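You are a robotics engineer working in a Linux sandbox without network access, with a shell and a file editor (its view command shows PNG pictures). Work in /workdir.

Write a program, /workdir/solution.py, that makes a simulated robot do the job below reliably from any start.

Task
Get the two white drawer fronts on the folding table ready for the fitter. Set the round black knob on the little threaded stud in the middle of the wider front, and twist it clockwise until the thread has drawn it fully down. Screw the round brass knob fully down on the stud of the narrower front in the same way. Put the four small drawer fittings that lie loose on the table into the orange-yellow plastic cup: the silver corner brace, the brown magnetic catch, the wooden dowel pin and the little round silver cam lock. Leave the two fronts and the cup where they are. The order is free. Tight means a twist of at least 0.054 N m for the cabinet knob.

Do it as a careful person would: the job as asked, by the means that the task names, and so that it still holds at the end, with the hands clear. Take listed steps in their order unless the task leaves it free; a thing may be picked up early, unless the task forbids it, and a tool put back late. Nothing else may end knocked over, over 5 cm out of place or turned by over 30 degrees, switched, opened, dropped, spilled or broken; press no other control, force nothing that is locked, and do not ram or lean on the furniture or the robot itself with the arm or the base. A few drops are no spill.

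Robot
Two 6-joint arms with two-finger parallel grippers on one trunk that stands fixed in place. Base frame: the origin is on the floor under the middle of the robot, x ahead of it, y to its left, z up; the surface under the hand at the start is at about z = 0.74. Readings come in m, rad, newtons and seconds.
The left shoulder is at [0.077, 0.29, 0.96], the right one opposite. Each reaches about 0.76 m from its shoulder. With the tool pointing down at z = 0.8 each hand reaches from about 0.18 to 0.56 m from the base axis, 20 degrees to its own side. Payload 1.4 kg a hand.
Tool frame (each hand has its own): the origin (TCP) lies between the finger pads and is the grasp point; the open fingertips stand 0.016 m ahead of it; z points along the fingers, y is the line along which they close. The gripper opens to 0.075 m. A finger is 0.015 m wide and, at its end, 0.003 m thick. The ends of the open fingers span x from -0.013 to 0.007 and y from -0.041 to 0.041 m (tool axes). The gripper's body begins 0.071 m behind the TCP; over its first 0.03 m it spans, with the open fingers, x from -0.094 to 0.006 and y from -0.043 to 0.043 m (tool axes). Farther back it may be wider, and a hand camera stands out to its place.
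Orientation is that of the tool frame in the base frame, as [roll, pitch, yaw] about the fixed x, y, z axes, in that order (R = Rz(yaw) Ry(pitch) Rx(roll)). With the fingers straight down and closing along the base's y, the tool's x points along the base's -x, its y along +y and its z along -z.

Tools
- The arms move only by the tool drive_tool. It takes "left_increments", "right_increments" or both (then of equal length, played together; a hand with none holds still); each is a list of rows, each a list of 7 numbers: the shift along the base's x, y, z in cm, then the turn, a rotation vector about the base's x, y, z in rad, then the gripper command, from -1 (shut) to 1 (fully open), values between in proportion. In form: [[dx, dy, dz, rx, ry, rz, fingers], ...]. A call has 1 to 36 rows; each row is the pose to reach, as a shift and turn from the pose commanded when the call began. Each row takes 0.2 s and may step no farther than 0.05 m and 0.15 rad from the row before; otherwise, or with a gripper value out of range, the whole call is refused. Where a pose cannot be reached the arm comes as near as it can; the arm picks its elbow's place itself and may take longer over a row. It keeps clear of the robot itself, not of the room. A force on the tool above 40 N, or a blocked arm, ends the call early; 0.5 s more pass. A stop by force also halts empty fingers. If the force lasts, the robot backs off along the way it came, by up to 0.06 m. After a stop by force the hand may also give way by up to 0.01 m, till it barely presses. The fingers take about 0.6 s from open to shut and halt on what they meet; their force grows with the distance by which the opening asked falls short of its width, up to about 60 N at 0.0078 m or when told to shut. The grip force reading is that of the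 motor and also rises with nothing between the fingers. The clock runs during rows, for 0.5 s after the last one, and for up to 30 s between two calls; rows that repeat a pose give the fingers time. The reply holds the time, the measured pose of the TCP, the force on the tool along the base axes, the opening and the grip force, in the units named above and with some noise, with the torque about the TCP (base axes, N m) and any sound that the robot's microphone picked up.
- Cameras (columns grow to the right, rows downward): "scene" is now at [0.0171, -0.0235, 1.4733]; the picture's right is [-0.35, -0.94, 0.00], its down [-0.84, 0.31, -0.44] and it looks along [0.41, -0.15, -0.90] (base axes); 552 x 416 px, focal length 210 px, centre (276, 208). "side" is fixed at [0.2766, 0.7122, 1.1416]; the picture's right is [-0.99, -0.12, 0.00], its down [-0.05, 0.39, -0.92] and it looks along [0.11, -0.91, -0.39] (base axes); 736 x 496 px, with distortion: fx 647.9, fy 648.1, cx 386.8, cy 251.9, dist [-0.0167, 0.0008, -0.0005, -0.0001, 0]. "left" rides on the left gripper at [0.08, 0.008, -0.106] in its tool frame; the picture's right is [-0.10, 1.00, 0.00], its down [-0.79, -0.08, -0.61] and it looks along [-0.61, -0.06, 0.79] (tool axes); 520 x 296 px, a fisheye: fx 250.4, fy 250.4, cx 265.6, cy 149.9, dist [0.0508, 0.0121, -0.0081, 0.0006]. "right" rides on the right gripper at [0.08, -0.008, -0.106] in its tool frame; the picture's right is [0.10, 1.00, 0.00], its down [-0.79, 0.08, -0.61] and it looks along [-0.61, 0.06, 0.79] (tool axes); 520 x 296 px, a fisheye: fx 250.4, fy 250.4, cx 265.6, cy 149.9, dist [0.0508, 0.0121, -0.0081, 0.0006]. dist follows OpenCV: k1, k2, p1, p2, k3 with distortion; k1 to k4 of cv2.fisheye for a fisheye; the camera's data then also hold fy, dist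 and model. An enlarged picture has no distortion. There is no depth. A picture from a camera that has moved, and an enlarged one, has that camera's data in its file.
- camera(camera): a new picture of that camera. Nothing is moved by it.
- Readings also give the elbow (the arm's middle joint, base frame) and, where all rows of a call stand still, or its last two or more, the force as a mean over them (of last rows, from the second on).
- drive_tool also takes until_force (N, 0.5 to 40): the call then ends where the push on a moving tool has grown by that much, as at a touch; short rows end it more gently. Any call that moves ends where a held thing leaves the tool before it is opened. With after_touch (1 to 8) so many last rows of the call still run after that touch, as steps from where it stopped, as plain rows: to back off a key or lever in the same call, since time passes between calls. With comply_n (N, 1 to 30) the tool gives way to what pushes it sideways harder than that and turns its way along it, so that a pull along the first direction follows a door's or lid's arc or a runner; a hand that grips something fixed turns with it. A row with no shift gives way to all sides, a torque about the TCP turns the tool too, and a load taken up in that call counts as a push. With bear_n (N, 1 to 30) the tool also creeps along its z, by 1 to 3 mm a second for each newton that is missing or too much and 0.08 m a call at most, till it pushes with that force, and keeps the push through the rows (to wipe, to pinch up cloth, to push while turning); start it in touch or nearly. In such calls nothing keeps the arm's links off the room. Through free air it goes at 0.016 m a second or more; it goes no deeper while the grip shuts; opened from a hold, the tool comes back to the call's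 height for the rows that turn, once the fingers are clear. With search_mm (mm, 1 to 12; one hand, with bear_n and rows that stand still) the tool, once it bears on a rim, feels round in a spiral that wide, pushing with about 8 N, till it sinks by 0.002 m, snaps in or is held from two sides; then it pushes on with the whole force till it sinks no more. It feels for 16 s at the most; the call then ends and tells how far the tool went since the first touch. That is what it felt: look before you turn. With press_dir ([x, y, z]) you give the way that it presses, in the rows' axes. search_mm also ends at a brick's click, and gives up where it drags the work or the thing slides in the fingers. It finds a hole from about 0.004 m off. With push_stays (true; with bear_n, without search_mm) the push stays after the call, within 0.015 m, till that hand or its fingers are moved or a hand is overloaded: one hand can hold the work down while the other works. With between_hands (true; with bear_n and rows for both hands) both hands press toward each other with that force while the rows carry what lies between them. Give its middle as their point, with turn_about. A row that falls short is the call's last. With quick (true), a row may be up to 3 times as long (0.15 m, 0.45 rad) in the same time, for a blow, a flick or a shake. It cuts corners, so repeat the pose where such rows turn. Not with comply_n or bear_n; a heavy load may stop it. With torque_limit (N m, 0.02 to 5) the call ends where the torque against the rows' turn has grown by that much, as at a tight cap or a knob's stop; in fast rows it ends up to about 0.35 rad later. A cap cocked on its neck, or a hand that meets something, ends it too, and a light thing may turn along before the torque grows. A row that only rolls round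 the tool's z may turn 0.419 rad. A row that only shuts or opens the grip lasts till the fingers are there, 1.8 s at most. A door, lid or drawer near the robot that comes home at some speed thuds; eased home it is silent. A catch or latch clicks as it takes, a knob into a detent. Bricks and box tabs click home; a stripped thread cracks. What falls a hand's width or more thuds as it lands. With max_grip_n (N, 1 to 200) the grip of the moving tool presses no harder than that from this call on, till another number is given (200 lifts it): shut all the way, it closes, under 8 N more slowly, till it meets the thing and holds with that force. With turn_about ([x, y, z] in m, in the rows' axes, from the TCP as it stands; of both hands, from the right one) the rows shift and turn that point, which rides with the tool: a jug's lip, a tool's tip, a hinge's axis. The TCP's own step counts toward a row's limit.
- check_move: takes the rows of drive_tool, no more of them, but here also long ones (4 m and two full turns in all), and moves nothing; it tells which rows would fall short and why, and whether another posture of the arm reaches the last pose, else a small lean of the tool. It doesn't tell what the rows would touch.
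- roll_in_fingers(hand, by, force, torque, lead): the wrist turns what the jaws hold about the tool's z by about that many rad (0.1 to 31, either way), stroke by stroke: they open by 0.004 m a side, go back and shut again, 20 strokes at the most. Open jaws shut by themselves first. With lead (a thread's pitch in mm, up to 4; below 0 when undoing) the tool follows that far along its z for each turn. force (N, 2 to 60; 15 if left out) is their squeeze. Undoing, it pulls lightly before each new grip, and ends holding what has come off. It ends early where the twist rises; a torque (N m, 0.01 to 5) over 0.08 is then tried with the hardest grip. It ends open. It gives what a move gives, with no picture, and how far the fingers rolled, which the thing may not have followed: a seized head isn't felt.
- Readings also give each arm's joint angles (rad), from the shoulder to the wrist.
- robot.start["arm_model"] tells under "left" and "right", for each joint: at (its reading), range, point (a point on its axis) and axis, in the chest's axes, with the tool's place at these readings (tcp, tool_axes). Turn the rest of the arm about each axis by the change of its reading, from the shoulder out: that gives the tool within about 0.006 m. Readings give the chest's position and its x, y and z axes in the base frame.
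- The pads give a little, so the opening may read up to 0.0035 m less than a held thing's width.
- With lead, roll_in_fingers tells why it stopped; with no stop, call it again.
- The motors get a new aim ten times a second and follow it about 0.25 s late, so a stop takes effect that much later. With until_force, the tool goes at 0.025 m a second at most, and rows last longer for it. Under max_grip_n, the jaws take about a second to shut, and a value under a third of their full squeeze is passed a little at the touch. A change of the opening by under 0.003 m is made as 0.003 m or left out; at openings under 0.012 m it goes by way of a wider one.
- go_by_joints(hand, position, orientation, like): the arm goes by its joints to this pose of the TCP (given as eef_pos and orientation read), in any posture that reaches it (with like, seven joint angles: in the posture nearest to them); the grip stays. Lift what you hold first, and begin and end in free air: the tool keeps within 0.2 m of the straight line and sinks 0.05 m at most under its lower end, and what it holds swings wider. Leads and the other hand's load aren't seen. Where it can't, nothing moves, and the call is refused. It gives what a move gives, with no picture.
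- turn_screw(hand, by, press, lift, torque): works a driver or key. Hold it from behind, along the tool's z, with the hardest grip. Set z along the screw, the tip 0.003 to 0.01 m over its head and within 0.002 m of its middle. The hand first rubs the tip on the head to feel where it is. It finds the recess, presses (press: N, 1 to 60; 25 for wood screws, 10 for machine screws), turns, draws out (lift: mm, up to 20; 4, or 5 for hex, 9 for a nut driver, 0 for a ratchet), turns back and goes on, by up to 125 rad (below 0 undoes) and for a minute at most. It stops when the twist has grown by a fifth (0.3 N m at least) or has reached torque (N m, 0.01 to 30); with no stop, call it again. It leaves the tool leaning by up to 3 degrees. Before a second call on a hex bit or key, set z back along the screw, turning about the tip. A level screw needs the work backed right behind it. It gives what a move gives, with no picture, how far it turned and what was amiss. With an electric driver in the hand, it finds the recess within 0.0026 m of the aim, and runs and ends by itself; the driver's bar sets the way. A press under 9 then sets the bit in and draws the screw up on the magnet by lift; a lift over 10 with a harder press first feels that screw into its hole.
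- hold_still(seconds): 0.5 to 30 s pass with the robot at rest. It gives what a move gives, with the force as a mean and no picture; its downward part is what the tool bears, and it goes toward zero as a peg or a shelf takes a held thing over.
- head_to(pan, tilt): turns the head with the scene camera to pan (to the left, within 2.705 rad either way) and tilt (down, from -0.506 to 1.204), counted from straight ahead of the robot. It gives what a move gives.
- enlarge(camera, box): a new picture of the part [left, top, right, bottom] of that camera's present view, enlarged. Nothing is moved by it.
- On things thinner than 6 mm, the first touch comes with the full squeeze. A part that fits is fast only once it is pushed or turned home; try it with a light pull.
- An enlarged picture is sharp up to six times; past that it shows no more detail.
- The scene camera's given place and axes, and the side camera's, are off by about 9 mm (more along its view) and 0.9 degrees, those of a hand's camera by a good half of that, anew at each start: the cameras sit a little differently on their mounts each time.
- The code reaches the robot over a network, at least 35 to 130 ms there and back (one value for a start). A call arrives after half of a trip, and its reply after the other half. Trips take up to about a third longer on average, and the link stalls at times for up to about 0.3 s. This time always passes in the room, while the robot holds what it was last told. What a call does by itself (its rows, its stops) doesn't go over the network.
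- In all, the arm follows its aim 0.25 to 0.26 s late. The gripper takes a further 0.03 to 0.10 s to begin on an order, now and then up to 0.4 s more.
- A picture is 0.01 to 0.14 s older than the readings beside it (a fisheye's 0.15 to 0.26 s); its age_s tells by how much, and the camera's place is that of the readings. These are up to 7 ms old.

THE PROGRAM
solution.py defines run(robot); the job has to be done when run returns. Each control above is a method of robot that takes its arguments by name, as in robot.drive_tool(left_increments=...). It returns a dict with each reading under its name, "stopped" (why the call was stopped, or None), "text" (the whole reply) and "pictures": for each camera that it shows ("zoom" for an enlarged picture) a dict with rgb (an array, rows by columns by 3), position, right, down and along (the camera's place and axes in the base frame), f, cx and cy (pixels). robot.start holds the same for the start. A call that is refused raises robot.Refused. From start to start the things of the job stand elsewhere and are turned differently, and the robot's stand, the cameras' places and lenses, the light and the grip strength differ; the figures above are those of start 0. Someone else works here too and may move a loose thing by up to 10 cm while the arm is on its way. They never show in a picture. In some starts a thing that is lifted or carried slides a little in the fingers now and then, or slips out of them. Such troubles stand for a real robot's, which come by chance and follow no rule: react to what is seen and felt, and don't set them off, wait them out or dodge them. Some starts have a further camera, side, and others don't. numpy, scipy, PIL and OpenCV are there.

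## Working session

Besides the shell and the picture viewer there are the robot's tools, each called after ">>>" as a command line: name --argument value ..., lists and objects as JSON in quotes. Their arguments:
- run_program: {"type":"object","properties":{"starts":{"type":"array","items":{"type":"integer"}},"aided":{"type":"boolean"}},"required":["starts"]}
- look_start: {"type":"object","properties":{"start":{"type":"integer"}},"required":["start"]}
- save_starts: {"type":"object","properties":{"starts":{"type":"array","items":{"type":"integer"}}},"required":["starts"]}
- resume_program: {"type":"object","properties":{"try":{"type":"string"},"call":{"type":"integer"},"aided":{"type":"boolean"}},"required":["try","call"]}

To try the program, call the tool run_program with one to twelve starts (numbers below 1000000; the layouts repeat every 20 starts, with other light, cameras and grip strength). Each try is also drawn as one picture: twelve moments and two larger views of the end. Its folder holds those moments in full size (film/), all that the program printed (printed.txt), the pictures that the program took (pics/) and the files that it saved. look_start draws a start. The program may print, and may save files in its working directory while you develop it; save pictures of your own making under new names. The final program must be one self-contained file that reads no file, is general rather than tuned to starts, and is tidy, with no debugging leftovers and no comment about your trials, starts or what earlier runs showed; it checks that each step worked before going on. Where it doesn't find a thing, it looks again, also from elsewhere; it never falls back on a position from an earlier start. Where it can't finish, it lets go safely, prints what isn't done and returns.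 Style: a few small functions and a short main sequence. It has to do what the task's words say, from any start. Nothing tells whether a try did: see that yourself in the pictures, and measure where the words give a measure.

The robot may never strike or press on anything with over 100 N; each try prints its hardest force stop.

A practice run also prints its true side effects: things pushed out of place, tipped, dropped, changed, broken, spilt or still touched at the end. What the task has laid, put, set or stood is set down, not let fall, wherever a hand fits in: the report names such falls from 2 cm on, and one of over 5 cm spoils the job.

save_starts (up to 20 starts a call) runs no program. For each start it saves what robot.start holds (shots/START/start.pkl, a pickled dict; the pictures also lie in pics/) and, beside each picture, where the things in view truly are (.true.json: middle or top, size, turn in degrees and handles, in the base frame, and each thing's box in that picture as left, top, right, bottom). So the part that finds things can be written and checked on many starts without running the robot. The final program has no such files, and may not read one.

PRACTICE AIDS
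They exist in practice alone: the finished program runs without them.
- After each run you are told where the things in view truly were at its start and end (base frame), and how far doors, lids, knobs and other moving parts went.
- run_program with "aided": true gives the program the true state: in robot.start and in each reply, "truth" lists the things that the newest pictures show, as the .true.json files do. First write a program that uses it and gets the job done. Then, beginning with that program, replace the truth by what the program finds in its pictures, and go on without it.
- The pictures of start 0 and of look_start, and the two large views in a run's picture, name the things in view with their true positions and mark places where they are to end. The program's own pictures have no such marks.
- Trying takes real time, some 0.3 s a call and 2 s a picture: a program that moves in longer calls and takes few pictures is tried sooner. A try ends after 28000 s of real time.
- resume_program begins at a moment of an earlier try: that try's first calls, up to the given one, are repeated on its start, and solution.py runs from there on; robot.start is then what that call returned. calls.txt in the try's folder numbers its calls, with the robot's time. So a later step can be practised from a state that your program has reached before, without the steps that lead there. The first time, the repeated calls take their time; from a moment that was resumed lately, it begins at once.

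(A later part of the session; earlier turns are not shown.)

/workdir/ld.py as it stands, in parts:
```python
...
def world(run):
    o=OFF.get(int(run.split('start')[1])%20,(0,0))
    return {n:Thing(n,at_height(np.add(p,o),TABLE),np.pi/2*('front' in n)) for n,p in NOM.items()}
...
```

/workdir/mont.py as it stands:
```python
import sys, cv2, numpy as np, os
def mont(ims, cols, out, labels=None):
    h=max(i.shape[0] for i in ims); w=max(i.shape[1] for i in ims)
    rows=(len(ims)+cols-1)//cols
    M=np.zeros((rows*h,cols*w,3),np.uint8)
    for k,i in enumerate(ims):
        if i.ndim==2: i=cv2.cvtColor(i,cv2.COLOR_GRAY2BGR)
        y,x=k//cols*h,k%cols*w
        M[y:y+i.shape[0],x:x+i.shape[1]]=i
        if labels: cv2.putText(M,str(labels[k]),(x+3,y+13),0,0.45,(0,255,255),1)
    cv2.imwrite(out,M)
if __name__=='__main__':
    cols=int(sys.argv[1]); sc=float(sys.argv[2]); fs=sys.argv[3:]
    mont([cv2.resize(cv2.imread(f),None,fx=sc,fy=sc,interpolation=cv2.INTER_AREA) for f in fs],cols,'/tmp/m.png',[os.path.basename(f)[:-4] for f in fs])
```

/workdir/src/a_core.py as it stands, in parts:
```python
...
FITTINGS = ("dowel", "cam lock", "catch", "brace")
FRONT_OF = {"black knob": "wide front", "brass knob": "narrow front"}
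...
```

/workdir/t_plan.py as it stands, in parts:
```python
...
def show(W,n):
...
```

```bash
cd /workdir; cat src/c_see.py src/d_plan.py
```

```text
# ---------------------------------------------------------------- finding things by their outlines

def block(xs, ys, zs):
    return np.array(list(product(xs, ys, zs))) / 1000


def lathe(*profile):
    """Points of a round body from (radius, height) pairs in mm."""
    angles = np.linspace(0, 2 * np.pi, 32, endpoint=False)
    return np.array([(r * np.cos(a), r * np.sin(a), z) for r, z in profile for a in angles]) / 1000


# Convex pieces, from the lowest to the highest.
SHAPES = {"catch": [block((-22, 22), (-6.5, 6.5), (0, 13))],
          "dowel": [lathe((4.7, -20), (4.7, 20))[:, ::-1] + 0.005 * UP],
          "brace": [block((-20, 20), (-8, 8), (0, 3)), block((-20, -17), (-8, 8), (0, 24))],
          "cam lock": [lathe((7.5, 0), (7.5, 12)), lathe((7.5, 12)), block((-5, 5), (-0.9, 0.9), (12,))],
          "black knob": [lathe((8, 0), (6, 5)), lathe((11.7, 16.5), (15.5, 18.8), (15.5, 25), (11.7, 27.5))],
          "cup": [lathe((38, 0), (54, 61)), lathe((54, 61))],
          "stud": [lathe((1.9, 0), (1.9, 7.3))]}
SHAPES["brass knob"] = SHAPES["black knob"]
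SHAPES.update({name: [block((-0.5, 0.5), (-0.5, 0.5), (1,)) * SIZES[name] * 1000] for name in FRONT_OF.values()})
YAW_STEPS = {"wide front": 6, "narrow front": 6, "catch": 12, "dowel": 12, "brace": 12, "cam lock": 60}
SURE_SCORES = {"dowel": 0.78, "cam lock": 0.5, "catch": 0.62, "brace": 0.62}   # above what clutter gets
# Ranges of brightness, red over green and green over blue, as logarithms against the surroundings.
TINTS = {"catch": ((-2.0, 0.7), (0.08, 0.6), (-0.05, 0.3)), "dowel": ((-1.2, 1.3), (0.0, 0.3), (0.12, 0.6)),
         "brace": ((-1.7, 2.0), (-0.25, 0.08), (-0.35, 0.1)), "cam lock": ((-1.7, 1.5), (-0.25, 0.08), (-0.35, 0.1)),
         "black knob": ((-3.5, -0.2), (-0.3, 0.15), (-0.4, 0.15)), "brass knob": ((-2.5, 1.5), (0.0, 0.6), (0.3, 3.0)),
         "cup": ((-2.5, 1.0), (0.2, 1.2), (0.5, 3.0)), "stud": ((-2.0, 0.5), (-0.3, 0.3), (-0.3, 0.3))}
TINTS.update({name: ((0.1, 3.0), (-0.2, 0.2), (-0.25, 0.25)) for name in FRONT_OF.values()})


def close_up(view, point, half, scale):
    """The view turned to face a point, with so many pixels to each side and `scale` m to a pixel."""
    near = copy.copy(view)
    sight = unit(point - view.place)
    right = unit(np.cross(view.axes[:, 1], sight))
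    near.axes = np.column_stack([right, np.cross(sight, right), sight])
    near.f, near.centre = norm(point - view.place) / scale, np.array([half, half], float)
    lenses = [np.array([[v.f, 0, v.centre[0]], [0, v.f, v.centre[1]], [0, 0, 1]]) for v in (near, view)]
    warp, size = lenses[0] @ near.axes.T @ view.axes @ np.linalg.inv(lenses[1]), (2 * half + 1,) * 2
    near.rgb = cv2.warpPerspective(view.rgb, warp, size, flags=cv2.INTER_CUBIC, borderMode=cv2.BORDER_REPLICATE)
    near.free = cv2.warpPerspective(view.free, warp, size, flags=cv2.INTER_NEAREST)
    return near


def log_colours(view, blur):
    return cv2.GaussianBlur(np.log(np.maximum(view.rgb, 0) + 10), (0, 0), blur)


def edge_field(view):
    """Cosine and sine of twice the direction across each edge; short where there is no sharp edge."""
    logs = log_colours(view, 0.8)
    slopes = cv2.Sobel(logs, cv2.CV_32F, 1, 0) + 1j * cv2.Sobel(logs, cv2.CV_32F, 0, 1)
    power = (abs(slopes) ** 2).mean(2)
    field = (slopes ** 2).mean(2) / (power + 6 * np.median(power[view.free > 0]) + 0.012) * view.free
    return np.dstack([field.real, field.imag]).astype(np.float32)


def tints(logs):
    return np.dstack([logs.mean(2), logs[..., 0] - logs[..., 1], logs[..., 1] - logs[..., 2]])


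def tint_fits(near, view, name, blur):
    """Where a close-up has a thing's colour, measured against the usual colour of the whole view."""
    usual = np.median(tints(np.log(view.rgb[::16, ::16] + 10))[view.free[::16, ::16] > 0], 0)
    low, high = np.array(TINTS[name]).T + usual
    seen = tints(log_colours(near, blur))
    fits = ((seen > low) & (seen < high)).all(2) & (near.free > 0)
    return ndimage.maximum_filter(fits, int(blur * 25)) if name == "cup" else fits


def outline(view, pieces, silhouette=False):
    """Pixels a step apart on the visible outlines of convex pieces, their outward normals and their pieces."""
    hulls = [cv2.convexHull(view.pixels(piece).astype(np.float32))[:, 0].astype(float) for piece in pieces]
    sides = [np.roll(hull, -1, 0) - hull for hull in hulls]
    outward = [unit(side[:, ::-1] * [1, -1]) for side in sides]
    rows = []
    for number, side in enumerate(sides):
        ends = np.cumsum(norm(side))
        steps = np.arange(0, ends[-1] - 1e-6)
        k = np.searchsorted(ends, steps)
        pixels = hulls[number][k] + unit(side[k]) * (steps - ends[k] + norm(side[k]))[:, None]
        shown = np.ones(len(k), bool)
        for other in set(range(0 if silhouette else number, len(pieces))) - {number}:
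            shown &= (((pixels[:, None] - hulls[other]) * outward[other]).sum(2) > 0.7).any(1)
        rows.append(np.column_stack([pixels, outward[number][k], np.full(len(k), number)])[shown])
    rows = np.vstack(rows)
    return rows[:, :2], rows[:, 2:4], rows[:, 4].astype(int)


def stencil(view, thing, half, middle, stretch):
    """The edge field that a thing should give; with a stretch, edges that run on past its ends count against it."""
    pieces = SHAPES[thing.name]
    layers = [(1, pieces), (1, pieces[:1]), (-1, [pieces[0] * [stretch, 1, 1]])]
    pattern = np.zeros((2 * half + 1, 2 * half + 1), complex)
    for sign, layer in layers[:3 if stretch > 1 else 1]:
        pixels, normals, _ = outline(view, [thing.to_world(piece) for piece in layer])
        columns, rows = np.clip(np.rint(pixels - middle).astype(int) + half, 0, 2 * half).T
        np.add.at(pattern, (rows, columns), sign * (normals @ [1, 1j]) ** 2)
        if layer is pieces:
            length = len(pixels) * (1.1 if stretch > 1 else 1)
    return np.dstack([pattern.real, pattern.imag]).astype(np.float32) / length


def match(view, thing, reach, yaws, stretch=1.0):
    """The best (score, thing) within reach of a thing's place, over these yaws."""
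    middle = thing.place + thing.size * UP * 0.6
    scale = max(norm(middle - view.place) / view.f * 0.75, norm(thing.size) / 100)
    span, half = int(reach / scale) + 1, int(norm(thing.size) * 0.62 * stretch / scale) + 3
    near, best = close_up(view, middle, half + span, scale), (0.0, thing)
    if near.free.mean() < 0.1:
        return best
    allowed = tint_fits(near, view, thing.name, 0.002 / scale)[half:-half, half:-half]
    if not allowed.any():
        return best
    field = edge_field(near)
    for yaw in yaws:
        trial = replace(thing, yaw=yaw)
        pattern = stencil(near, trial, half, near.centre, stretch)
        _, score, _, at = cv2.minMaxLoc(cv2.matchTemplate(field, pattern, cv2.TM_CCORR) * allowed)
        if score > best[0]:
            best = score, replace(trial, place=thing.place + near.on_level(np.add(at, half), middle[2]) - middle)
    return best


def best_view(views, place):
    return min(views, key=lambda view: abs(view.pixels(place) / view.rgb.shape[1::-1] - 0.5).max())


def refine(views, thing, reach, swing, stretch=1.0):
    """The best (score, thing) close to a thing's place and yaw."""
    for share in (1, 0.3):
        yaws = thing.yaw + share * swing * np.linspace(-1, 1, 7 if swing else 1)
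        score, thing = match(best_view(views, thing.place), thing, share * reach, yaws, stretch)
    return score, thing


def candidates(views, name, spots, reach, count=1):
    """(score, thing) for the best matches around these spots, best first."""
    step = np.radians(YAW_STEPS.get(name, 0))
    yaws = np.arange(0, np.pi * (2 if name == "brace" else 1), step) if step else [0]
    found = [match(best_view(views, spot), Thing(name, spot), reach, yaws) for spot in spots]
    found.sort(key=lambda pair: -pair[0])
    stretch = 1.6 if SIZES[name][0] > 2.4 * SIZES[name][1] else 1.0
    found = [refine(views, thing, reach / 6, step, stretch) for score, thing in found[:count + 2] if score > 0.2]
    return sorted(found, key=lambda pair: -pair[0])[:count]


def grid(middle, step, counts):
    offsets = product(*(np.arange(count) - (count - 1) / 2 for count in counts), [0])
    return middle + step * np.array(list(offsets))


def spot(view, thing, reach=0.025, least=0.43):
    """The thing as a hand camera sees it, near where it is expected."""
    score, seen = refine([view], thing, reach, np.radians(YAW_STEPS.get(thing.name, 0)))
    log('   spot', thing.name, round(score, 2), mm(seen.place - thing.place)[:2], dg(seen.yaw))  #dev
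    if score < least:
        raise Trouble(f"the {thing.name} is not where it was")
    return seen


def resting(view, thing, fronts):
    """The thing as found on the table or, if it is seen over a front, on that front's face."""
    half = thing.size * UP / 2
    raised = view.on_level(view.pixels(thing.place + half), FACE + half[2]) - half
    inside = [abs((raised - front.place) @ turn(front.yaw * UP)) < front.size / 2 - 0.006 for front in fronts]
    return replace(thing, place=raised) if any(within[:2].all() for within in inside) else thing


def fit_round(view, thing, axes, play):
    """Place and axes of a knob or the cup, fitted to its outline within a play (three shifts, two tilts).

    Both show less blue than what lies behind them."""
    shape = SHAPES[thing.name][:1] if thing.name == "cup" else SHAPES[thing.name]
    pivot = thing.size * UP * 0.8
    middle, play = thing.place + axes @ pivot, np.array(play)
    near = close_up(view, middle, 110, thing.size[0] / 140)

    def posed(change):
        turned = axes @ turn([*(change * play)[3:], 0])
        return middle + axes @ (change * play)[:3] - turned @ pivot, turned

    def pieces(change):
        place, turned = posed(change)
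        return [piece @ turned.T + place for piece in shape]

    def misfit(change):
        extents = np.array([(near.pixels(piece) @ normals.T).max(0) for piece in pieces(change)])
        gaps = extents[owners, np.arange(len(owners))] - (pixels * normals).sum(1) - shifts
        return np.append(gaps[seen] / 2, change)

    change = np.zeros(5)
    for reach in (14, 8, 5, 3):
        pixels, normals, owners = outline(near, pieces(change), silhouette=True)
        offsets = np.arange(-reach - 3, reach + 3.1, 0.5)
        lines = pixels[:, None] + offsets[:, None] * normals[:, None]
        blue = sample(near.rgb[..., 2], lines)
        free = ndimage.minimum_filter1d(sample(near.free, lines), 9, axis=1) > 0.99
        rise = ndimage.gaussian_filter1d(np.sqrt(np.maximum(blue, 0) + 10), 2, axis=1, order=1) * free
        shifts, heights = peak_offsets(rise[:, 5:-5], offsets[5:-5])
        seen = (heights > 0.04) & free[:, len(offsets) // 2]
        fit = least_squares(misfit, change, loss="cauchy", f_scale=reach / 6, xtol=1e-4)
        change = fit.x
    share = (abs(fit.fun[:-5]) < 1).sum() / max(free[:, len(offsets) // 2].sum(), 100)
    log('   round', thing.name, mm((change * play)[:3]), dg((change * play)[3:]), round(share, 2))  #dev
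    if share < 0.5:
        raise Trouble(f"the {thing.name} does not look as it should")
    return posed(change)


def head_views(robot, pan):
    """The two fronts as the head camera sees them, sharp views of the table round them, and its middle."""
    def enlarged(middle, half):
        middle = np.clip(middle, half, np.array(whole.rgb.shape[1::-1]) - half)
        box = [int(v) for v in (*(middle - half), *(middle + half))]
        return View(robot.enlarge(camera="scene", box=box)["pictures"]["zoom"])

    robot.head_to(pan=pan, tilt=1.05)
    whole = View(robot.start["pictures"]["scene"])
    view = enlarged(whole.centre, np.array([138, 104]))
    middle = view.on_level(view.centre, TABLE)
    fronts = [candidates([view], name, grid(middle, 0.16, (3, 5)), 0.09) for name in FRONT_OF.values()]
    log('fronts', [(round(s, 2), *mm(t.place).tolist(), dg(t.yaw).item()) for f in fronts for s, t in f])  #dev
    keep('wide', view, robot)  #dev
    if not all(found and found[0][0] > 0.45 for found in fronts):
        raise Trouble("the fronts are not in sight")
    twist, _, fronts = fit_fronts(view, [found[0][1] for found in fronts], (0.007, 0.012), (0.02, 0.05), 8)
    middle = (fronts[0].place + fronts[1].place) / 2 + [0.04, 0, 0]
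    centre = (view.pixels(middle) - view.centre) * whole.f / view.f + whole.centre
    tiles = [enlarged(centre + offset, np.array([70, 53])) for offset in product((-57, 57), (-40, 40))]
    for tile in tiles:
        tile.nudge(twist)
        keep('tile', tile, robot)  #dev
    return fronts, tiles, middle


# ---------------------------------------------------------------- choosing poses

STAND = Thing("stand", TABLE * UP)         # the plate that carries the arms


@dataclass
class Grasp:
    """A pose of an arm's TCP at a thing, the thing's width between the fingers and their opening round it."""
    arm: Arm
    tcp: np.ndarray
    axes: np.ndarray
    width: float
    opening: float
    corners: np.ndarray = None             # of the thing once it is held (tool frame)


@lru_cache
def hand_points(opening):
    """Points on the fingers, the gripper's body and, as the last twelve, the camera (tool frame)."""
    back, share, outer, side = np.array(list(product(np.linspace(0, 0.087, 13), np.linspace(0, 1, 6),
                                                     (0, 1), (-1, 1)))).T
    width = np.interp(back, [0, 0.05, 0.07, 0.087], [0.015, 0.05, 0.072, 0.1])
    thickness = np.interp(back, [0, 0.028, 0.065], [0.003, 0.008, 0.0235])
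    fingers = np.column_stack([0.007 - share * width, side * (opening / 2 + outer * thickness), 0.016 - back])
    body = list(product(np.linspace(-0.094, 0.006, 6), np.linspace(-0.045, 0.045, 7), (-0.073, -0.1)))
    camera = np.array(list(product((-0.016, 0.016), (-0.024, 0, 0.024), (-0.03, 0)))) @ turn([0, -0.66, 0]).T
    return np.vstack([fingers, body, camera + [0.08, 0, -0.106]])


def clearance(points, things):
    """The least distance from points of the hand to the things, or from its camera to the table."""
    return np.min([points[..., -12:, 2].min(-1) - TABLE, *(thing.distance(points).min(-1) for thing in things)], 0)


def cheapest(choices, things, height, outward=0.0):
    """Of these (cost, grasp) pairs, the best one that is in reach from a height above and clear of the things."""
    best, least = None, np.inf
    for cost, grasp in sorted(choices, key=lambda choice: choice[0]):
        if cost >= least:
            break
        arm = grasp.arm
        tcps = grasp.tcp + outward * unit(at_height(grasp.tcp - arm.foot, 0)) + np.outer([0, height], UP)
        if arm.span(tcps, grasp.axes).max() < LONGEST_SPAN + 0.005:
            descent = grasp.tcp + np.outer([0, 0.02, 0.04], UP)
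            room = clearance(descent[:, None] + hand_points(grasp.opening) @ grasp.axes.T, things).min()
            cost += 150 * max(0.009 - room, 0)
            if cost < least and all(arm.angles_for(tcp, grasp.axes, spare=0.5) is not None for tcp in tcps):
                best, least = grasp, cost
    if best is None:
        raise Trouble("out of reach")
    return best


def fitting_grasps(arm, part):
    """(cost, grasp) for the ways to take a fitting, with the fingertips on what it lies on."""
    length, breadth, _ = part.size
    if length == breadth:
        ways = [(abs(swing) / 5, arm.bearing(part.place) + swing, breadth) for swing in np.linspace(-1.6, 1.6, 9)]
    else:
        ways = [(2 * abs(skew), part.yaw + flip + skew, breadth) for flip in (0, np.pi) for skew in (0, -0.25, 0.25)]
        ways += [(0.6, part.yaw + quarter, length) for quarter in (-np.pi / 2, np.pi / 2)]
    for (cost, yaw, width), lean, roll, room in product(ways, np.radians(np.arange(0, 51, 5)), (0, -0.2, 0.2),
                                                        (0.026, 0.014)):
        target = part.to_world(np.array([-0.012 if part.name == "brace" and width == breadth else 0, 0, 0]))
        axes = turn(yaw * UP) @ turn([roll, 0, 0]) @ turn([0, -lean, 0]) @ DOWN
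        tip = [0.006 * np.sin(lean) - 0.007 * np.cos(lean), 0, abs(roll) * (width + room + 0.006) / 2]
        yield (cost + lean + 2 * abs(roll) + 20 * (0.026 - room),
               Grasp(arm, target + turn(yaw * UP) @ tip - axes @ TIP, axes, width, width + room))


def knob_grasps(arm, knob):
    """(cost, grasp) for the ways to take a standing knob by its head, on the tool's axis."""
    for swing, room in product(np.linspace(-1.6, 1.6, 9), (0.028, 0.014)):
        yield (abs(swing) / 3 + 20 * (0.028 - room),
               Grasp(arm, knob.place + KNOB_GRIP * UP, arm.facing(knob.place, swing), knob.size[1], knob.size[1] + room))


def plan_grasp(arms, thing, goal, things):
    """The best grasp of a thing that is to be carried to a goal."""
    grasps, easy_reach = (fitting_grasps, 0.62) if thing.name in FITTINGS else (knob_grasps, 0.44)
    choices = []
    for arm in arms:
        far = 2 * norm(thing.place - arm.foot) + 10 * max(norm((goal - arm.foot)[:2]) - easy_reach, 0)
        choices += [(cost + far, grasp) for cost, grasp in grasps(arm, thing)]
    others = [other for other in things.values() if other is not thing and other.distance(thing.place) > 1e-4]
    return cheapest(choices, [*others, STAND], HOVER, 0.008)


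def plan_release(grasp, cup, fronts):
    """The pose that brings a held fitting low into the cup, clear of its wall."""
    arm, held, choices = grasp.arm, grasp.corners, []
    hand = np.vstack([held, hand_points(grasp.width + RELEASE_ROOM)])
    spots = np.vstack([grid(np.array([0, 0, z]), 0.007, (9, 9)) for z in (0.008, 0.012, 0.017, 0.023, 0.03)])
    spots = spots[norm(spots[:, :2]) < 0.03]
    for swing, lean in product(np.linspace(-0.9, 0.9, 7), np.radians(np.arange(8, 61, 4))):
        axes = arm.facing(cup.place, swing, lean)
        points = hand @ axes.T
        tcps = cup.place + spots - at_height(points[:len(held)].mean(0), points[:len(held), 2].min())
        near = np.maximum(arm.span(tcps, axes), arm.span(tcps + CUP_ENTRY * UP, axes)) < LONGEST_SPAN
        if near.any():
            tcps, lifts = tcps[near], spots[near, 2]
            room = clearance(tcps[:, None] + points, [cup, *fronts])
            costs = 300 * np.maximum(0.008 - room, 0) + 20 * lifts + 80 * np.maximum(lifts - 0.017, 0) + 3 * norm(spots[near, :2])
            choices.append((costs.min() + (lean + abs(swing) / 2) / 3,
                            replace(grasp, tcp=tcps[costs.argmin()], axes=axes)))
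    return cheapest(choices, [], CUP_ENTRY)


def swing_range(arm, stud):
    """The widest range of swings, from high to low, that the upright hand can go through on a stud."""
    swings = np.linspace(1.8, -1.8, 19)
    free = [arm.angles_for(stud + 0.04 * UP, arm.facing(stud, swing), spare=1) is not None for swing in swings]
    runs, _ = ndimage.label(free)
    lengths = np.bincount(runs, minlength=2)[1:]
    if lengths.max() < 4:
        raise Trouble("the stud is out of reach")
    return swings[runs == lengths.argmax() + 1][[0, -1]]
```

```bash
cd /workdir; cat src/e_job.py src/dev_log.py; cat t_plan.py
```

```text
# ---------------------------------------------------------------- the steps

def calibrate(arm, fronts):
    """Learn the arm's errors from views of both fronts, and the first time the camera's mount."""
    front, other = sorted(fronts, key=lambda front: norm(front.place - arm.foot))
    middle = at_height(front.place, FACE)
    short = middle + 0.14 * at_height(arm.foot - middle, 0)
    arm.errors, arm.doubt = np.zeros(len(DOUBT)), DOUBT
    arm.grip(FULL_OPENING)
    arm.travel(short + 0.16 * UP, arm.facing(middle, 0, 0.25))
    arm.learn_errors(front)
    if not arm.knows_mount:
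        across = front.yaw + np.pi / 2 + np.pi * np.round((arm.bearing(middle) - front.yaw) / np.pi - 0.5)
        axes = turn(across * UP) @ DOWN
        arm.move(middle - axes @ [-0.04, 0, 0.055], axes)
        arm.learn_mount()
        log('mount', arm.side, mm(arm.mount))  #dev
        arm.doubt = DOUBT
    for height, swing, lean in ((0.11, 0.8, 0), (0.11, -0.8, 0), (0.1, 0, 0), (0.16, 0, 0.45)):
        arm.travel(short + height * UP, arm.facing(middle, swing, lean))
        arm.learn_errors(front, reach=24)
    arm.view_from_afar(other.place)
    arm.learn_errors(other, (0.003, 0.03))
    arm.knows_mount = arm.calibrated = True


def touch_down(arm, tcp, axes, deepest):
    """Sink to a pose and on till the hand is held up. Gives how far above the pose that is."""
    for depth in np.arange(0.001, deepest, 0.003):
        arm.move(tcp - depth * UP, axes, stride=0.003)
        height = arm.pose()[0][2] - tcp[2]
        state(arm, f'  down {mm(depth)} {mm(height)}')  #dev
        if height + depth > 0.0017:
            arm.bear(0.002 - height - depth)
            return height
    raise Trouble("the hand has touched nothing")


def holds(grasp):
    return -0.005 < grasp.arm.read("width") - grasp.width < 0.004


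def check_held(grasp):
    if not holds(grasp):
        raise Trouble("it is not in the fingers")


def close_on(grasp):
    grasp.arm.grip(0, max_grip_n=GRIP_FORCE)
    state(grasp.arm, '  gripped')  #dev
    check_held(grasp)


def let_go(arm, room):
    arm.load = None
    arm.grip(min(arm.read("width") + room, FULL_OPENING))


def pick_fitting(grasp, part):
    arm = grasp.arm
    arm.grip(grasp.opening)
    for height, go in ((HOVER, arm.travel), (0.03, arm.move)):
        go(grasp.tcp + height * UP, grasp.axes)
        view = arm.look(LOOK_BOX)
        keep(part.name, view, arm.robot)  #dev
        seen = spot(view, part)
        grasp.tcp, part = grasp.tcp + seen.place - part.place, seen
    arm.settle(grasp.tcp + 0.016 * UP, grasp.axes, within=0.0015)
    height = touch_down(arm, grasp.tcp, grasp.axes, 0.016)
    if height > 0.014:
        raise Trouble("the fingertips do not get down beside it")
    sight = part.place + part.size * UP / 2 - view.place
    corners = part.to_world(np.array(list(product((-0.5, 0.5), (-0.5, 0.5), (0, 1)))) * part.size)
    grasp.corners, grasp.tcp = (corners - grasp.tcp) @ grasp.axes, grasp.tcp + sight * height / sight[2]
    log('  touch', mm(height), 'lean', dg(np.arccos(-grasp.axes[2, 2])), 'off', mm(grasp.tcp - arm.pose()[0]))  #dev
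    keep('touch', view, arm.robot, height=height, q=arm.read('joint angles'))  #dev
    if norm(grasp.tcp - arm.pose()[0]) > 0.0035:
        arm.move(grasp.tcp + 0.008 * UP, grasp.axes)
        touch_down(arm, grasp.tcp, grasp.axes, 0.008)
    close_on(grasp)


def lower(arm, z):
    """Sink in short steps to a height, or till the hand or its load rests on something."""
    height, stalls = arm.pose()[0][2] - z, 0
    while stalls < 5 and height > 0.002 + 0.005 * stalls:
        arm.bear(0.004)
        before, height = height, arm.pose()[0][2] - z
        stalls = stalls + 1 if before - height < 0.001 else 0
        state(arm, f'  in cup {mm(arm.pose()[0] - arm.goal)}')  #dev


def put_in_cup(job, name):
    grasp = job.take(name, "cup")
    arm, cup = grasp.arm, job.things["cup"]
    release = plan_release(grasp, cup, job.fronts)
    back = 0.1 * max(np.arccos(-release.axes[2, 2]) - 0.3, 0) * unit(arm.foot - release.tcp)
    arm.travel(arm.above(release.tcp + back, release.axes), release.axes)
    view = arm.look()
    keep('cup', view, arm.robot)  #dev
    check_held(grasp)
    place, _ = fit_round(view, spot(view, cup, 0.04, 0.25), np.eye(3), (0.01, 0.01, 0.006, 0, 0))
    release = plan_release(grasp, Thing("cup", place), job.fronts)
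    log('  release lean', dg(np.arccos(-release.axes[2, 2])), 'low', mm((release.tcp + grasp.corners @ release.axes.T)[:, 2].min() - place[2]), 'cup', mm(place), mm(cup.place), 'room', mm(clearance(release.tcp + hand_points(grasp.width + RELEASE_ROOM) @ release.axes.T, [Thing('cup', place)])))  #dev
    arm.move(release.tcp + CUP_ENTRY * UP, release.axes)
    arm.settle(release.tcp + 0.045 * UP, release.axes, within=0.002)
    arm.goal = release.tcp  #dev
    lower(arm, release.tcp[2])
    if (arm.pose()[0] + grasp.corners @ release.axes.T)[:, 2].min() > place[2] + 0.046:
        raise Trouble("the hand does not get into the cup")
    arm.look(); tell(arm.robot, place, '  ')  #dev
    let_go(arm, RELEASE_ROOM)
    arm.move(release.tcp + CUP_ENTRY * UP, release.axes)
    arm.rise()


def see_knob(arm, knob, reach=0.006):
    """The foot of a standing knob just under the hand."""
    view = arm.look(NEAR_BOX)
    keep(knob.name, view, arm.robot)  #dev
    return fit_round(view, spot(view, knob, reach, 0.3), np.eye(3), (0.005, 0.005, 0.004, 0.008, 0.008))[0]


def pick_knob(grasp, knob):
    arm = grasp.arm
    arm.grip(grasp.opening)
    arm.travel(grasp.tcp + HOVER * UP, grasp.axes)
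    knob = spot(arm.look(LOOK_BOX), knob)
    arm.move(knob.place + 0.05 * UP, grasp.axes)
    knob.place = see_knob(arm, knob)
    arm.settle(knob.place + KNOB_GRIP * UP, grasp.axes)
    grasp.tcp = see_knob(arm, knob) + KNOB_GRIP * UP
    if norm(grasp.tcp - arm.pose()[0]) > 0.001:
        arm.settle(grasp.tcp, grasp.axes)
    close_on(grasp)


def twist(arm, pivot, angle, lead=LEAD, step=0.08, **options):
    """Turn the hand about an upright axis, clockwise if the angle is above 0. Gives how far it has turned."""
    tcp, axes = arm.pose()
    angles = angle * np.append(np.linspace(0, 1, int(abs(angle) / step) + 2)[1:], 1)
    arm.follow(arm.path_through([(pivot + turn(-a * UP) @ (tcp - pivot) - a * lead * UP, turn(-a * UP) @ axes)
                                 for a in angles]), **options)
    short = turn_vector(arm.pose()[1] @ axes.T @ turn(angle * UP))[2]
    return angle - (short if short > -1 else short + 2 * np.pi)


def held_knob(grasp, name, view):
    """The foot and the upright axis of the knob in the fingers."""
    check_held(grasp)
    tcp, axes = grasp.arm.pose()
    knob = spot(view, Thing(name, tcp + axes @ [0, 0, KNOB_GRIP]), 0.007, 0.3)
    foot, knob_axes = fit_round(view, knob, axes @ DOWN, (0.004, 0.002, 0.004, 0.015, 0.1))
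    log('  in hand', mm((foot - tcp) @ axes), dg((axes.T @ knob_axes)[:2, 2]), 'tcp', mm(tcp))  #dev
    return foot, knob_axes[:, 2]


def set_on_stud(grasp, name, front, swing):
    """Stand the held knob upright on its stud. Gives the stud's place."""
    arm, above = grasp.arm, at_height(front.place, FACE + 0.075)
    arm.travel(above, arm.facing(above, swing))
    stud = arm.learn_errors(front, LOOSE).place + front.size * UP
    arm.settle(stud + 0.062 * UP, arm.facing(stud, swing), within=0.001)
    view = arm.look(NEAR_BOX)
    keep('stud', view, arm.robot, pose=arm.pose())  #dev
    tell(arm.robot, stud, f'  stud {mm(stud)}')  #dev
    stud = spot(view, Thing("stud", stud), 0.004, 0.2).place
    foot, upright = held_knob(grasp, name, view)
    for _ in range(3):
        tcp, axes = arm.pose()
        righting = turn(np.cross(upright, UP))
        tcp, axes = stud + STUD_HEIGHT * UP + righting @ (tcp - foot), righting @ axes
        arm.settle(tcp + 0.005 * UP, axes, within=0.0004)
        foot, upright = held_knob(grasp, name, arm.look(NEAR_BOX))
        tell(arm.robot, stud, f'  over {mm(foot - stud)}')  #dev
        if norm((foot - stud)[:2]) < 0.0015:
            touch_down(arm, tcp, axes, 0.008)
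            check_held(grasp)
            return stud
    raise Trouble("the knob does not stay over the stud")


def see_on_stud(arm, name, front):
    """The front, the foot of the knob on its stud and the gap between them."""
    front = arm.learn_errors(front, LOOSE)
    foot = see_knob(arm, Thing(name, at_height(front.place, FACE + STUD_HEIGHT / 2)), 0.012)
    gap = foot[2] - front.place[2] - front.size[2]
    tell(arm.robot, foot, f'  gap {mm(gap)} foot {mm(foot)} front {mm(front.place)} {dg(front.yaw)}')  #dev
    return Thing(front.name, at_height(foot, TABLE), front.yaw), foot, gap


def swing_back(arm, swing):
    """Let the knob go and swing the hand back round it."""
    arm.grip(KNOB_OPENING)
    tcp, axes = arm.pose()
    back = arm.facing(tcp).T @ axes
    twist(arm, tcp, np.arctan2(-back[1, 0], back[0, 0]) - swing, lead=0, step=0.12)


def tighten(arm, front, foot, room):
    """Turn in small steps till the front begins to turn along: that takes about three times the twist asked.

    Gives whether it did, and how far the hand has turned."""
    before, turned = arm.learn_errors(front, LOOSE).yaw, 0.0
    for _ in range(int(room / FINE_TURN)):
        turned += twist(arm, foot, FINE_TURN)
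        along = before - arm.learn_errors(front, LOOSE).yaw
        tell(arm.robot, foot, f'    fine {turned:.2f} along {dg(along)} T {arm.read("wrist_torque")} F {arm.read("force")}')  #dev
        if along > 0.022 or arm.read("wrist_torque")[2] > MOST_TORQUE:
            return True, turned
    return False, turned


def run_down(job, arm, name, swings):
    """Turn the knob on its stud, stroke by stroke, till it is seated and tight."""
    front, stroke = job.things[FRONT_OF[name]], swings[0] - swings[1] - 0.05
    for _ in range(int(18 / stroke) + 2):
        swing_back(arm, swings[0])
        front, foot, gap = see_on_stud(arm, name, front)
        log('  to turn', round(job.to_turn[name], 2), round(gap / LEAD, 2))  #dev
        if gap < job.to_turn[name] * LEAD - 0.0035:
            del job.to_turn[name]
            raise Trouble("the thread has not taken")
        to_turn = np.clip(job.to_turn[name], gap / LEAD - 1.8, gap / LEAD + 1.5)
        grasp = Grasp(arm, foot + KNOB_GRIP * UP, arm.facing(foot, swings[0]), SIZES[name][1], KNOB_OPENING)
        arm.settle(grasp.tcp, grasp.axes, within=0.0007)
        close_on(grasp)
        arm.bear(PRESS)
        turned = twist(arm, foot, min(stroke, to_turn - 0.15), torque_limit=0.05) if to_turn > 0.25 else 0
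        job.to_turn[name], tight = to_turn - turned, False
        state(arm, f'  stroke {turned:.2f}')  #dev
        if turned < stroke - 0.1 and job.to_turn[name] < 1.5:
            tight, turned = tighten(arm, front, foot, min(stroke - turned, 1.0))
            job.to_turn[name] -= turned
        arm.bear(-PRESS)
        if tight:
            arm.grip(KNOB_OPENING)
            front, _, gap = see_on_stud(arm, name, front)
            if gap < 0.003:
                return
    raise Trouble("the knob does not get tight")


def screw_on(job, name):
    front = job.things[FRONT_OF[name]]
    stud = at_height(front.place, FACE)
    if name in job.to_turn and norm((job.things[name].place - stud)[:2]) < 0.02:
        arm = job.ready(min(job.arms, key=lambda arm: norm(stud - arm.foot)))
        swings = swing_range(arm, stud)
        arm.grip(KNOB_OPENING)
        for height, go in ((0.1, arm.travel), (0.055, arm.move)):
            go(stud + height * UP, arm.facing(stud, swings[0]))
    else:
        grasp = job.take(name, front.name)
        arm, swings = grasp.arm, swing_range(grasp.arm, stud)
        log('  swings', swings)  #dev
        stud = set_on_stud(grasp, name, front, swings[0])
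        arm.bear(PRESS)
        arm.load, job.to_turn[name] = None, STUD_HEIGHT / LEAD
        arm.look(NEAR_BOX); tell(arm.robot, stud, '  pressed'); state(arm, '  pressed')  #dev
        job.to_turn[name] -= twist(arm, stud, swings[0] - swings[1] - 0.1)
        arm.look(NEAR_BOX); tell(arm.robot, stud, '  turned'); state(arm, '  turned')  #dev
        arm.bear(-PRESS)
    run_down(job, arm, name, swings)
    arm.rise()


def withdraw(arm):
    """Put back what the hand still holds, open it and take it out of the way."""
    grasp = arm.load
    with suppress(Trouble, arm.robot.Refused):
        if grasp and holds(grasp):
            arm.rise()
            arm.travel(grasp.tcp + HOVER * UP, grasp.axes)
            arm.move(grasp.tcp + 0.025 * UP, grasp.axes)
            touch_down(arm, grasp.tcp, grasp.axes, 0.01)
    with suppress(Trouble, arm.robot.Refused):
        let_go(arm, 0.016)
        arm.park()
    arm.calibrated = False


class Job:
    """What is known of the table, and what is left to do."""

    def __init__(self, robot):
        self.robot, self.arms = robot, [Arm(robot, "left"), Arm(robot, "right")]
        self.to_do, self.failures = [*FITTINGS, *FRONT_OF], Counter()
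        self.things, self.fronts = {}, []
        self.to_turn = {}                  # for each knob on its stud, how far it should still turn
        self.rivals = {}                   # for each name, what else looked a little like it
        self.doubts = []                   # (thing, penalty) for what was tried in vain or cannot be the real one

    def at_hand(self):
        """What is in sight and not done, in order; what has failed twice waits for the others."""
        names = [name for name in (*FITTINGS, *FRONT_OF) if name in self.things and self.failures[name] < 5]
        return sorted(names, key=lambda name: self.failures[name] // 2)

    def ready(self, arm):
        """Get the other arm out of the way, and this one calibrated."""
        for other in self.arms:
            if other is not arm:
                other.park()
        if not arm.calibrated:
            calibrate(arm, self.fronts)
        return arm

    def take(self, name, goal):
        """Pick a thing up with the arm that best takes it to a goal. Gives the grasp."""
        thing = self.things[name]
        grasp = plan_grasp(self.arms, thing, self.things[goal].place, self.things)
        if not grasp.arm.calibrated:
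            self.ready(grasp.arm)
            return self.take(name, goal)
        log('  grasp', grasp.arm.side, mm(grasp.tcp), 'z', dg(grasp.axes[:2, 2]), 'y', dg(grasp.axes[:, 1]), mm(grasp.opening))  #dev
        self.ready(grasp.arm)
        self.doubts.append((thing, 0.15))
        (pick_fitting if name in FITTINGS else pick_knob)(grasp, thing)
        self.doubts[-1:] = [(rival, 0.3) for rival in self.rivals.pop(name, [])]
        grasp.arm.load = grasp
        grasp.arm.rise()
        check_held(grasp)
        return grasp

    def search(self, views, name, spots):
        """Add a loose thing to the known ones, if these views show it."""
        found = []
        for score, thing in candidates(views, name, spots, 0.05, 8):
            thing = resting(best_view(views, thing.place), thing, self.fronts)
            penalties = [penalty for other, penalty in self.doubts if other.name == name and thing.overlaps(other)]
            in_reach = name == "cup" or any(norm((thing.place - arm.foot)[:2]) < 0.7 for arm in self.arms)
            if in_reach and not any(map(thing.overlaps, self.things.values())):
                found.append((score - sum(penalties), thing))
        log('  found', name, [(round(s, 2), *mm(t.place).round().tolist(), dg(t.yaw).item()) for s, t in sorted(found, key=lambda p: -p[0])[:3]])  #dev
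        score, best = max(found, key=lambda pair: pair[0], default=(0, None))
        if score > (0.42 if name in (*self.to_do, "cup") else SURE_SCORES[name]):
            self.things[name] = best
            self.rivals[name] = [thing for _, thing in found if not thing.overlaps(best)]

    def survey(self, pan):
        """Find with the head camera what is on the table, and so also that the fittings done have left it."""
        for arm in self.arms:
            arm.park()
        self.fronts, tiles, middle = head_views(self.robot, pan)
        self.things = {front.name: front for front in self.fronts}
        for name in ("cup", *FRONT_OF, "catch", "brace", "dowel", "cam lock"):
            if name not in FRONT_OF or name in self.to_do:
                self.search(tiles, name, grid(middle, 0.09, (7, 9)))
        for name in set(self.to_turn).intersection(self.to_do).difference(self.things):
            self.things[name] = Thing(name, at_height(self.things[FRONT_OF[name]].place, FACE))
        if "cup" not in self.things:
            raise Trouble("the cup is not in sight")

    def look_closer(self):
        """Look for what is missing with the hand cameras, over the cup and the fronts."""
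        for arm, thing in product(self.arms, (self.things["cup"], *self.fronts)):
            missing = [name for name in self.to_do if name not in self.things]
            if missing:
                self.ready(arm).view_from_afar(thing.place)
                view = arm.look()
                keep('closer', view, arm.robot)  #dev
                for name in missing:
                    self.search([view], name, grid(thing.place, 0.09, (5, 5)))


def run(robot):
    robot = Spy(robot); t0 = time.time()  #dev
    job = Job(robot)
    for pan in (0, 0, 0.15, -0.15) * 3:
        name = "survey"
        try:
            job.survey(pan)
            job.look_closer()
            if not job.at_hand() and set(job.to_do) <= set(job.things):
                break
            for name in job.at_hand():
                log('==', name, robot.n, round(time.time() - t0), max(a.reading['time'] for a in job.arms))  #dev
                (put_in_cup if name in FITTINGS else screw_on)(job, name)
                job.to_do = [other for other in job.to_do if other != name]
                del job.things[name]
        except (Trouble, robot.Refused) as trouble:
            print(f"{name}: {trouble}")
            log('TROUBLE', name, trouble, robot.n)  #dev
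            job.failures[name] += 1
            for arm in job.arms:
                withdraw(arm)
        finally:  #dev
            dump(robot)  #dev
    for arm in job.arms:
        withdraw(arm)
    print(f"Not done: {', '.join(job.to_do)}." if job.to_do else "Done.")
    log('END', job.to_do, round(time.time() - t0))  #dev
import pickle, time
np.set_printoptions(suppress=True,linewidth=200,precision=4)
_F=open('dev.txt','w')
def log(*a): print(*a,file=_F,flush=True)
def mm(v): return (np.asarray(v)*1000).round(1)
def dg(v): return np.degrees(v).round(1)
class Spy:
    def __init__(s,r):
        s.r=r; s.start=r.start; s.Refused=r.Refused; s.truth={}; s.n=0; s.note(r.start)
    def note(s,o):
        s.seen=o.get('truth') or []
        for t in s.seen: s.truth[t['name']]=t
    def __getattr__(s,k):
        def f(**kw):
            o=getattr(s.r,k)(**kw); s.n+=1; s.note(o)
            if o.get('stopped'): log('   #',s.n,k,'STOP',o['stopped'][:110])
            extra={a:b for a,b in o.items() if not a.startswith(('left','right','chest','head')) and a not in('stopped','text','time','truth','pictures','taken') and k!='enlarge' and not a.startswith('stopped')}
            if extra: log('   #',s.n,k,extra)
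            return o
        return f
def tell(robot,near,tag=''):
    log(tag,'#',robot.n,[(t['name'][:6],t['centre'],t['yaw'],t['tilt'],t['foot_top_z'][0]) for t in robot.seen if norm(np.array(t['centre'][:2])-near[:2])<0.04])
def state(arm,tag):
    p,R=arm.pose(); log(tag,'#',arm.robot.n,'t',arm.reading['time'],'tcp',mm(p),'z',dg(R[:2,2]),'j6',arm.read('joint angles')[6],'F',arm.read('force'),'T',arm.read('wrist_torque'),'w',arm.read('width'),arm.read('gripper_force'))
TRUE={'deep drawer front':'wide front','small drawer front':'narrow front','parts cup':'cup','magnetic catch':'catch','corner brace':'brace','dowel pin':'dowel','cam lock':'cam lock'}
def true_things(robot):
    off=np.array(robot.truth['deep drawer front']['centre'])-[0.41,-0.16,0.749]
    P={'wide front':(.41,-.16),'narrow front':(.4,.14),'cup':(.56,-.01),'catch':(.54,-.13),'brace':(.54,-.2),'dowel':(.53,.11),'cam lock':(.53,.18),'black knob':(.27,-.1),'brass knob':(.27,.08)}
    return {n:Thing(n,at_height(np.array(p)+off[:2],TABLE),np.pi/2*('front' in n)) for n,p in P.items()}
DATA=[]
def keep(tag,v,robot,**more):
    DATA.append(dict(tag=tag,png=cv2.imencode('.png',v.rgb.astype(np.uint8))[1],free=cv2.imencode('.png',v.free)[1],f=v.f,centre=v.centre,place=v.place,axes=v.axes,truth=robot.seen,known=dict(robot.truth),meta=getattr(v,'meta',None),**more))
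def dump(robot):
    pickle.dump(DATA,open('data.pkl','wb')); pickle.dump({k:v for k,v in robot.start.items() if k!='pictures'},open('start.pkl','wb'))
from ld import *
import time,types,sys
r=types.SimpleNamespace(start=pickle.load(open('shots/0/start.pkl','rb'))); arms=[Arm(r,'left'),Arm(r,'right')]
def show(W,n):
    t=time.time(); oth=[x for k,x in W.items() if k!=n]+[STAND]
    try:
        g=plan_grasp(arms,W[n],W['cup' if n in FITTINGS else FRONT_OF[n]].place,W); c=clearance(g.tcp+hand_points(g.opening)@g.axes.T,oth)
        s=f"{n:10} {g.arm.side:5} lean {np.degrees(np.arccos(-g.axes[2,2])):.0f} y {g.axes[:,1].round(2)} open {g.opening*1000:.0f} clr {c*1000:.0f}"
        if n in FITTINGS:
            g.corners=(W[n].to_world(np.array(list(product((-.5,.5),(-.5,.5),(0,1))))*W[n].size)-g.tcp)@g.axes
            p=plan_release(g,W['cup'],[W['wide front'],W['narrow front']]); pts=p.tcp+np.vstack([g.corners,hand_points(g.width+.01)])@p.axes.T
            c2=clearance(pts,[W['cup'],W['wide front'],W['narrow front']]); c=min(c,c2)
            s+=f" | lean {np.degrees(np.arccos(-p.axes[2,2])):.0f} low {(pts[:8,2].min()-TABLE)*1000:.0f} clr {c2*1000:.0f}"
        else: s+=f" swings {swing_range(g.arm,at_height(W[FRONT_OF[n]].place,FACE))}"
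    except Trouble as e: s=f'{n} {e}'; c=-1
    return c,s+f' {time.time()-t:.1f}s'
def corners(t):
    if t.name=='cup': return t.place+lathe((54,5))
    return t.to_world(np.array(list(product(np.linspace(-.5,.5,12),np.linspace(-.5,.5,8),(.3,))))*t.size)
if __name__=='__main__':
  for st in (0,11,16):
    W=world(f'start{st}'); print(st)
    for n in (*FITTINGS,*FRONT_OF): print(show(W,n)[1])
  rng=np.random.default_rng(1); N=bad=0
  while N<150:
    st=rng.integers(20); W=world(f'start{st}'); m=rng.choice(list(W)); a=rng.uniform(0,7); W[m].place=W[m].place+rng.uniform(.05,.1)*np.array([np.cos(a),np.sin(a),0])
    if any(o is not W[m] and (o.overlaps(W[m]) or W[m].overlaps(o) or o.distance(corners(W[m])).min()<.01 or W[m].distance(corners(o)).min()<.01) for o in W.values()) or corners(W[m])[:,0].min()<.19: continue
    N+=1
    todo=[m] if m in (*FITTINGS,*FRONT_OF) else ['brace','cam lock'] if m=='cup' else [k for k in FRONT_OF if FRONT_OF[k]==m]
    res=[show(W,n) for n in todo]; c,s=min(res)
    if c<0.004: bad+=c<0; print(st,m,mm(W[m].place)[:2],s)
  print(bad,N)
```

```bash
cd /workdir; cat ld.py; cat > t_a.py <<'E'
from t_plan import *
for st in (0,11,1,15,4,16):
    W=world(f'start{st}'); print(st)
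    for n in (*FITTINGS,*FRONT_OF): print(show(W,n)[1])
print(arms[0].model['range'], arms[0].foot)
E
time python3 t_a.py
```

```text
import pickle,glob,os
from mont import mont
for f in ('a_core','b_arm','c_see','d_plan'):
    if os.path.exists(f'/workdir/src/{f}.py'): exec(compile(open(f'/workdir/src/{f}.py').read(),f,'exec'))
def log(*a): pass
def keep(*a,**k): pass
def mm(v): return (np.asarray(v)*1000).round(1)
def dg(v): return np.degrees(v).round(1)
np.set_printoptions(suppress=True,precision=3,linewidth=200)
def load(run):
    out=[]
    for d in pickle.load(open(f'{run}/data.pkl','rb')):
        v=View.__new__(View); v.rgb=cv2.imdecode(d['png'],1).astype(np.float32); v.free=cv2.imdecode(d['free'],0)
        v.f,v.centre,v.place,v.axes=d['f'],d['centre'],d['place'],d['axes']; d['v']=v; out.append(d)
    return out
def bgr(v): return np.ascontiguousarray(np.clip(v.rgb if hasattr(v,'rgb') else v,0,255)[...,::-1].astype(np.uint8))
def crop(v,P,r,size=130):
    u=v.pixels(P); k=r*v.f/norm(P-v.place); return cv2.resize(cv2.getRectSubPix(bgr(v),(int(2*k),int(2*k)),tuple(map(float,u))),(size,size),interpolation=cv2.INTER_CUBIC)
NOM={'wide front':(.41,-.16),'narrow front':(.4,.14),'cup':(.56,-.01),'catch':(.54,-.13),'brace':(.54,-.2),'dowel':(.53,.11),'cam lock':(.53,.18),'black knob':(.27,-.1),'brass knob':(.27,.08)}
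OFF={11:(.1,.05),12:(.1,.05),4:(.05,-.1),14:(.05,-.1),16:(-.05,-.1),19:(-.05,-.1),1:(.05,.05),7:(0,-.1),10:(0,-.05),13:(.05,-.05),17:(.05,-.05),15:(.05,0)}
def world(run):
    o=OFF.get(int(run.split('start')[1])%20,(0,0))
    return {n:Thing(n,at_height(np.add(p,o),TABLE),np.pi/2*('front' in n)) for n,p in NOM.items()}
def tiles_of(run,D):
    if '/006_' in run:
        W=world(run); tw,_,_=fit_fronts(D[0]['v'],[W['wide front'],W['narrow front']],(0.02,0.03),(1e-4,1e-4),24)
        vs=[d['v'] for d in D[1:5]]
        for v in vs: v.nudge(tw)
        return vs
    return [d['v'] for d in D if d['tag']=='tile'][:4]
def tint_at(v,P,r=2):
    usual = np.median(tints(np.log(v.rgb[::8, ::8] + 10))[v.free[::8, ::8] > 0], 0)
    u=v.pixels(P).round().astype(int)
    return np.median(tints(np.log(v.rgb[u[1]-r:u[1]+r+1,u[0]-r:u[0]+r+1]+10)).reshape(-1,3),0)-usual
0
dowel      left  lean 10 y [0. 1. 0.] open 36 clr 27 | lean 28 low 8 clr 10 3.0s
cam lock   left  lean 5 y [0.25 0.97 0.  ] open 41 clr 36 | lean 28 low 8 clr 10 3.0s
catch      right lean 10 y [0. 1. 0.] open 42 clr 24 | lean 24 low 8 clr 10 3.1s
brace      right lean 5 y [0. 1. 0.] open 42 clr 24 | lean 24 low 8 clr 8 2.9s
black knob right lean 0 y [-0.69  0.72  0.  ] open 60 clr 20 swings [ 1.8 -1.8] 0.0s
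brass knob left  lean 0 y [0.72 0.69 0.  ] open 60 clr 27 swings [ 1.8 -1.8] 0.0s
11
dowel      left  lean 30 y [0. 1. 0.] open 36 clr 33 | lean 48 low 17 clr 7 1.9s
cam lock   left  lean 25 y [0.12 0.99 0.  ] open 41 clr 40 | lean 48 low 17 clr 6 1.9s
catch      right lean 40 y [0. 1. 0.] open 42 clr 11 | lean 52 low 17 clr 2 1.4s
brace      right lean 30 y [0. 1. 0.] open 42 clr 16 | lean 52 low 30 clr 6 1.5s
black knob right lean 0 y [-0.63  0.78  0.  ] open 60 clr 21 swings [1.8 0.8] 0.1s
brass knob left  lean 0 y [0.48 0.88 0.  ] open 60 clr 36 swings [ 1.8 -1.8] 0.0s
1
dowel      left  lean 20 y [0. 1. 0.] open 36 clr 30 | lean 32 low 8 clr 9 2.5s
cam lock   left  lean 15 y [0.13 0.99 0.  ] open 41 clr 39 | lean 36 low 8 clr 9 2.5s
catch      right lean 30 y [0. 1. 0.] open 42 clr 26 | lean 44 low 23 clr 9 2.0s
brace      right lean 20 y [0. 1. 0.] open 42 clr 19 | lean 40 low 23 clr 7 2.2s
black knob right lean 0 y [-0.69  0.72  0.  ] open 60 clr 20 swings [ 1.8 -1.8] 0.1s
brass knob left  lean 0 y [0.55 0.84 0.  ] open 60 clr 35 swings [ 1.8 -1.8] 0.0s
15
dowel      left  lean 25 y [0. 1. 0.] open 36 clr 31 | lean 40 low 17 clr 10 2.3s
cam lock   left  lean 20 y [0.22 0.97 0.  ] open 41 clr 39 | lean 40 low 17 clr 10 2.1s
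catch      right lean 25 y [0. 1. 0.] open 42 clr 27 | lean 36 low 17 clr 8 2.0s
brace      right lean 15 y [0. 1. 0.] open 42 clr 21 | lean 40 low 17 clr 6 2.3s
black knob right lean 0 y [-0.61  0.79  0.  ] open 60 clr 21 swings [ 1.8 -1.8] 0.0s
brass knob left  lean 0 y [0.65 0.76 0.  ] open 60 clr 33 swings [ 1.8 -1.8] 0.0s
4
dowel      right lean 35 y [0. 1. 0.] open 36 clr 23 | lean 28 low 8 clr 9 2.5s
cam lock   right lean 40 y [-0.59  0.81  0.  ] open 41 clr 11 | lean 28 low 8 clr 9 2.5s
catch      right lean 20 y [0. 1. 0.] open 42 clr 26 | lean 24 low 8 clr 9 2.5s
brace      right lean 15 y [0. 1. 0.] open 42 clr 21 | lean 24 low 12 clr 9 2.6s
black knob right lean 0 y [-0.36  0.93  0.  ] open 60 clr 26 swings [ 1.8 -1.8] 0.0s
brass knob left  lean 0 y [0.78 0.63 0.  ] open 60 clr 32 swings [ 1.8 -1.8] 0.0s
16
dowel      left  lean 10 y [0. 1. 0.] open 36 clr 27 | lean 36 low 8 clr 9 2.3s
cam lock   left  lean 5 y [0.46 0.89 0.  ] open 41 clr 34 | lean 36 low 8 clr 9 2.4s
catch      right lean 0 y [0. 1. 0.] open 42 clr 22 | lean 8 low 8 clr 9 3.6s
brace      right lean 0 y [0. 1. 0.] open 42 clr 25 | lean 8 low 8 clr 12 3.8s
black knob right lean 0 y [-0.98  0.21  0.  ] open 46 clr 13 swings [ 1.8 -1.8] 0.1s
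brass knob left  lean 0 y [1.   0.06 0.  ] open 46 clr 13 swings [ 1.8 -1.8] 0.1s
[[-2.583  3.019]
 [-1.536  2.059]
 [ 0.     0.   ]
 [ 0.035  3.054]
 [-1.536  1.536]
 [ 0.035  3.107]
 [-2.059  2.059]] [0.06  0.3   0.919]
real	0m59.949s
user	0m44.888s
sys	0m15.158s
```

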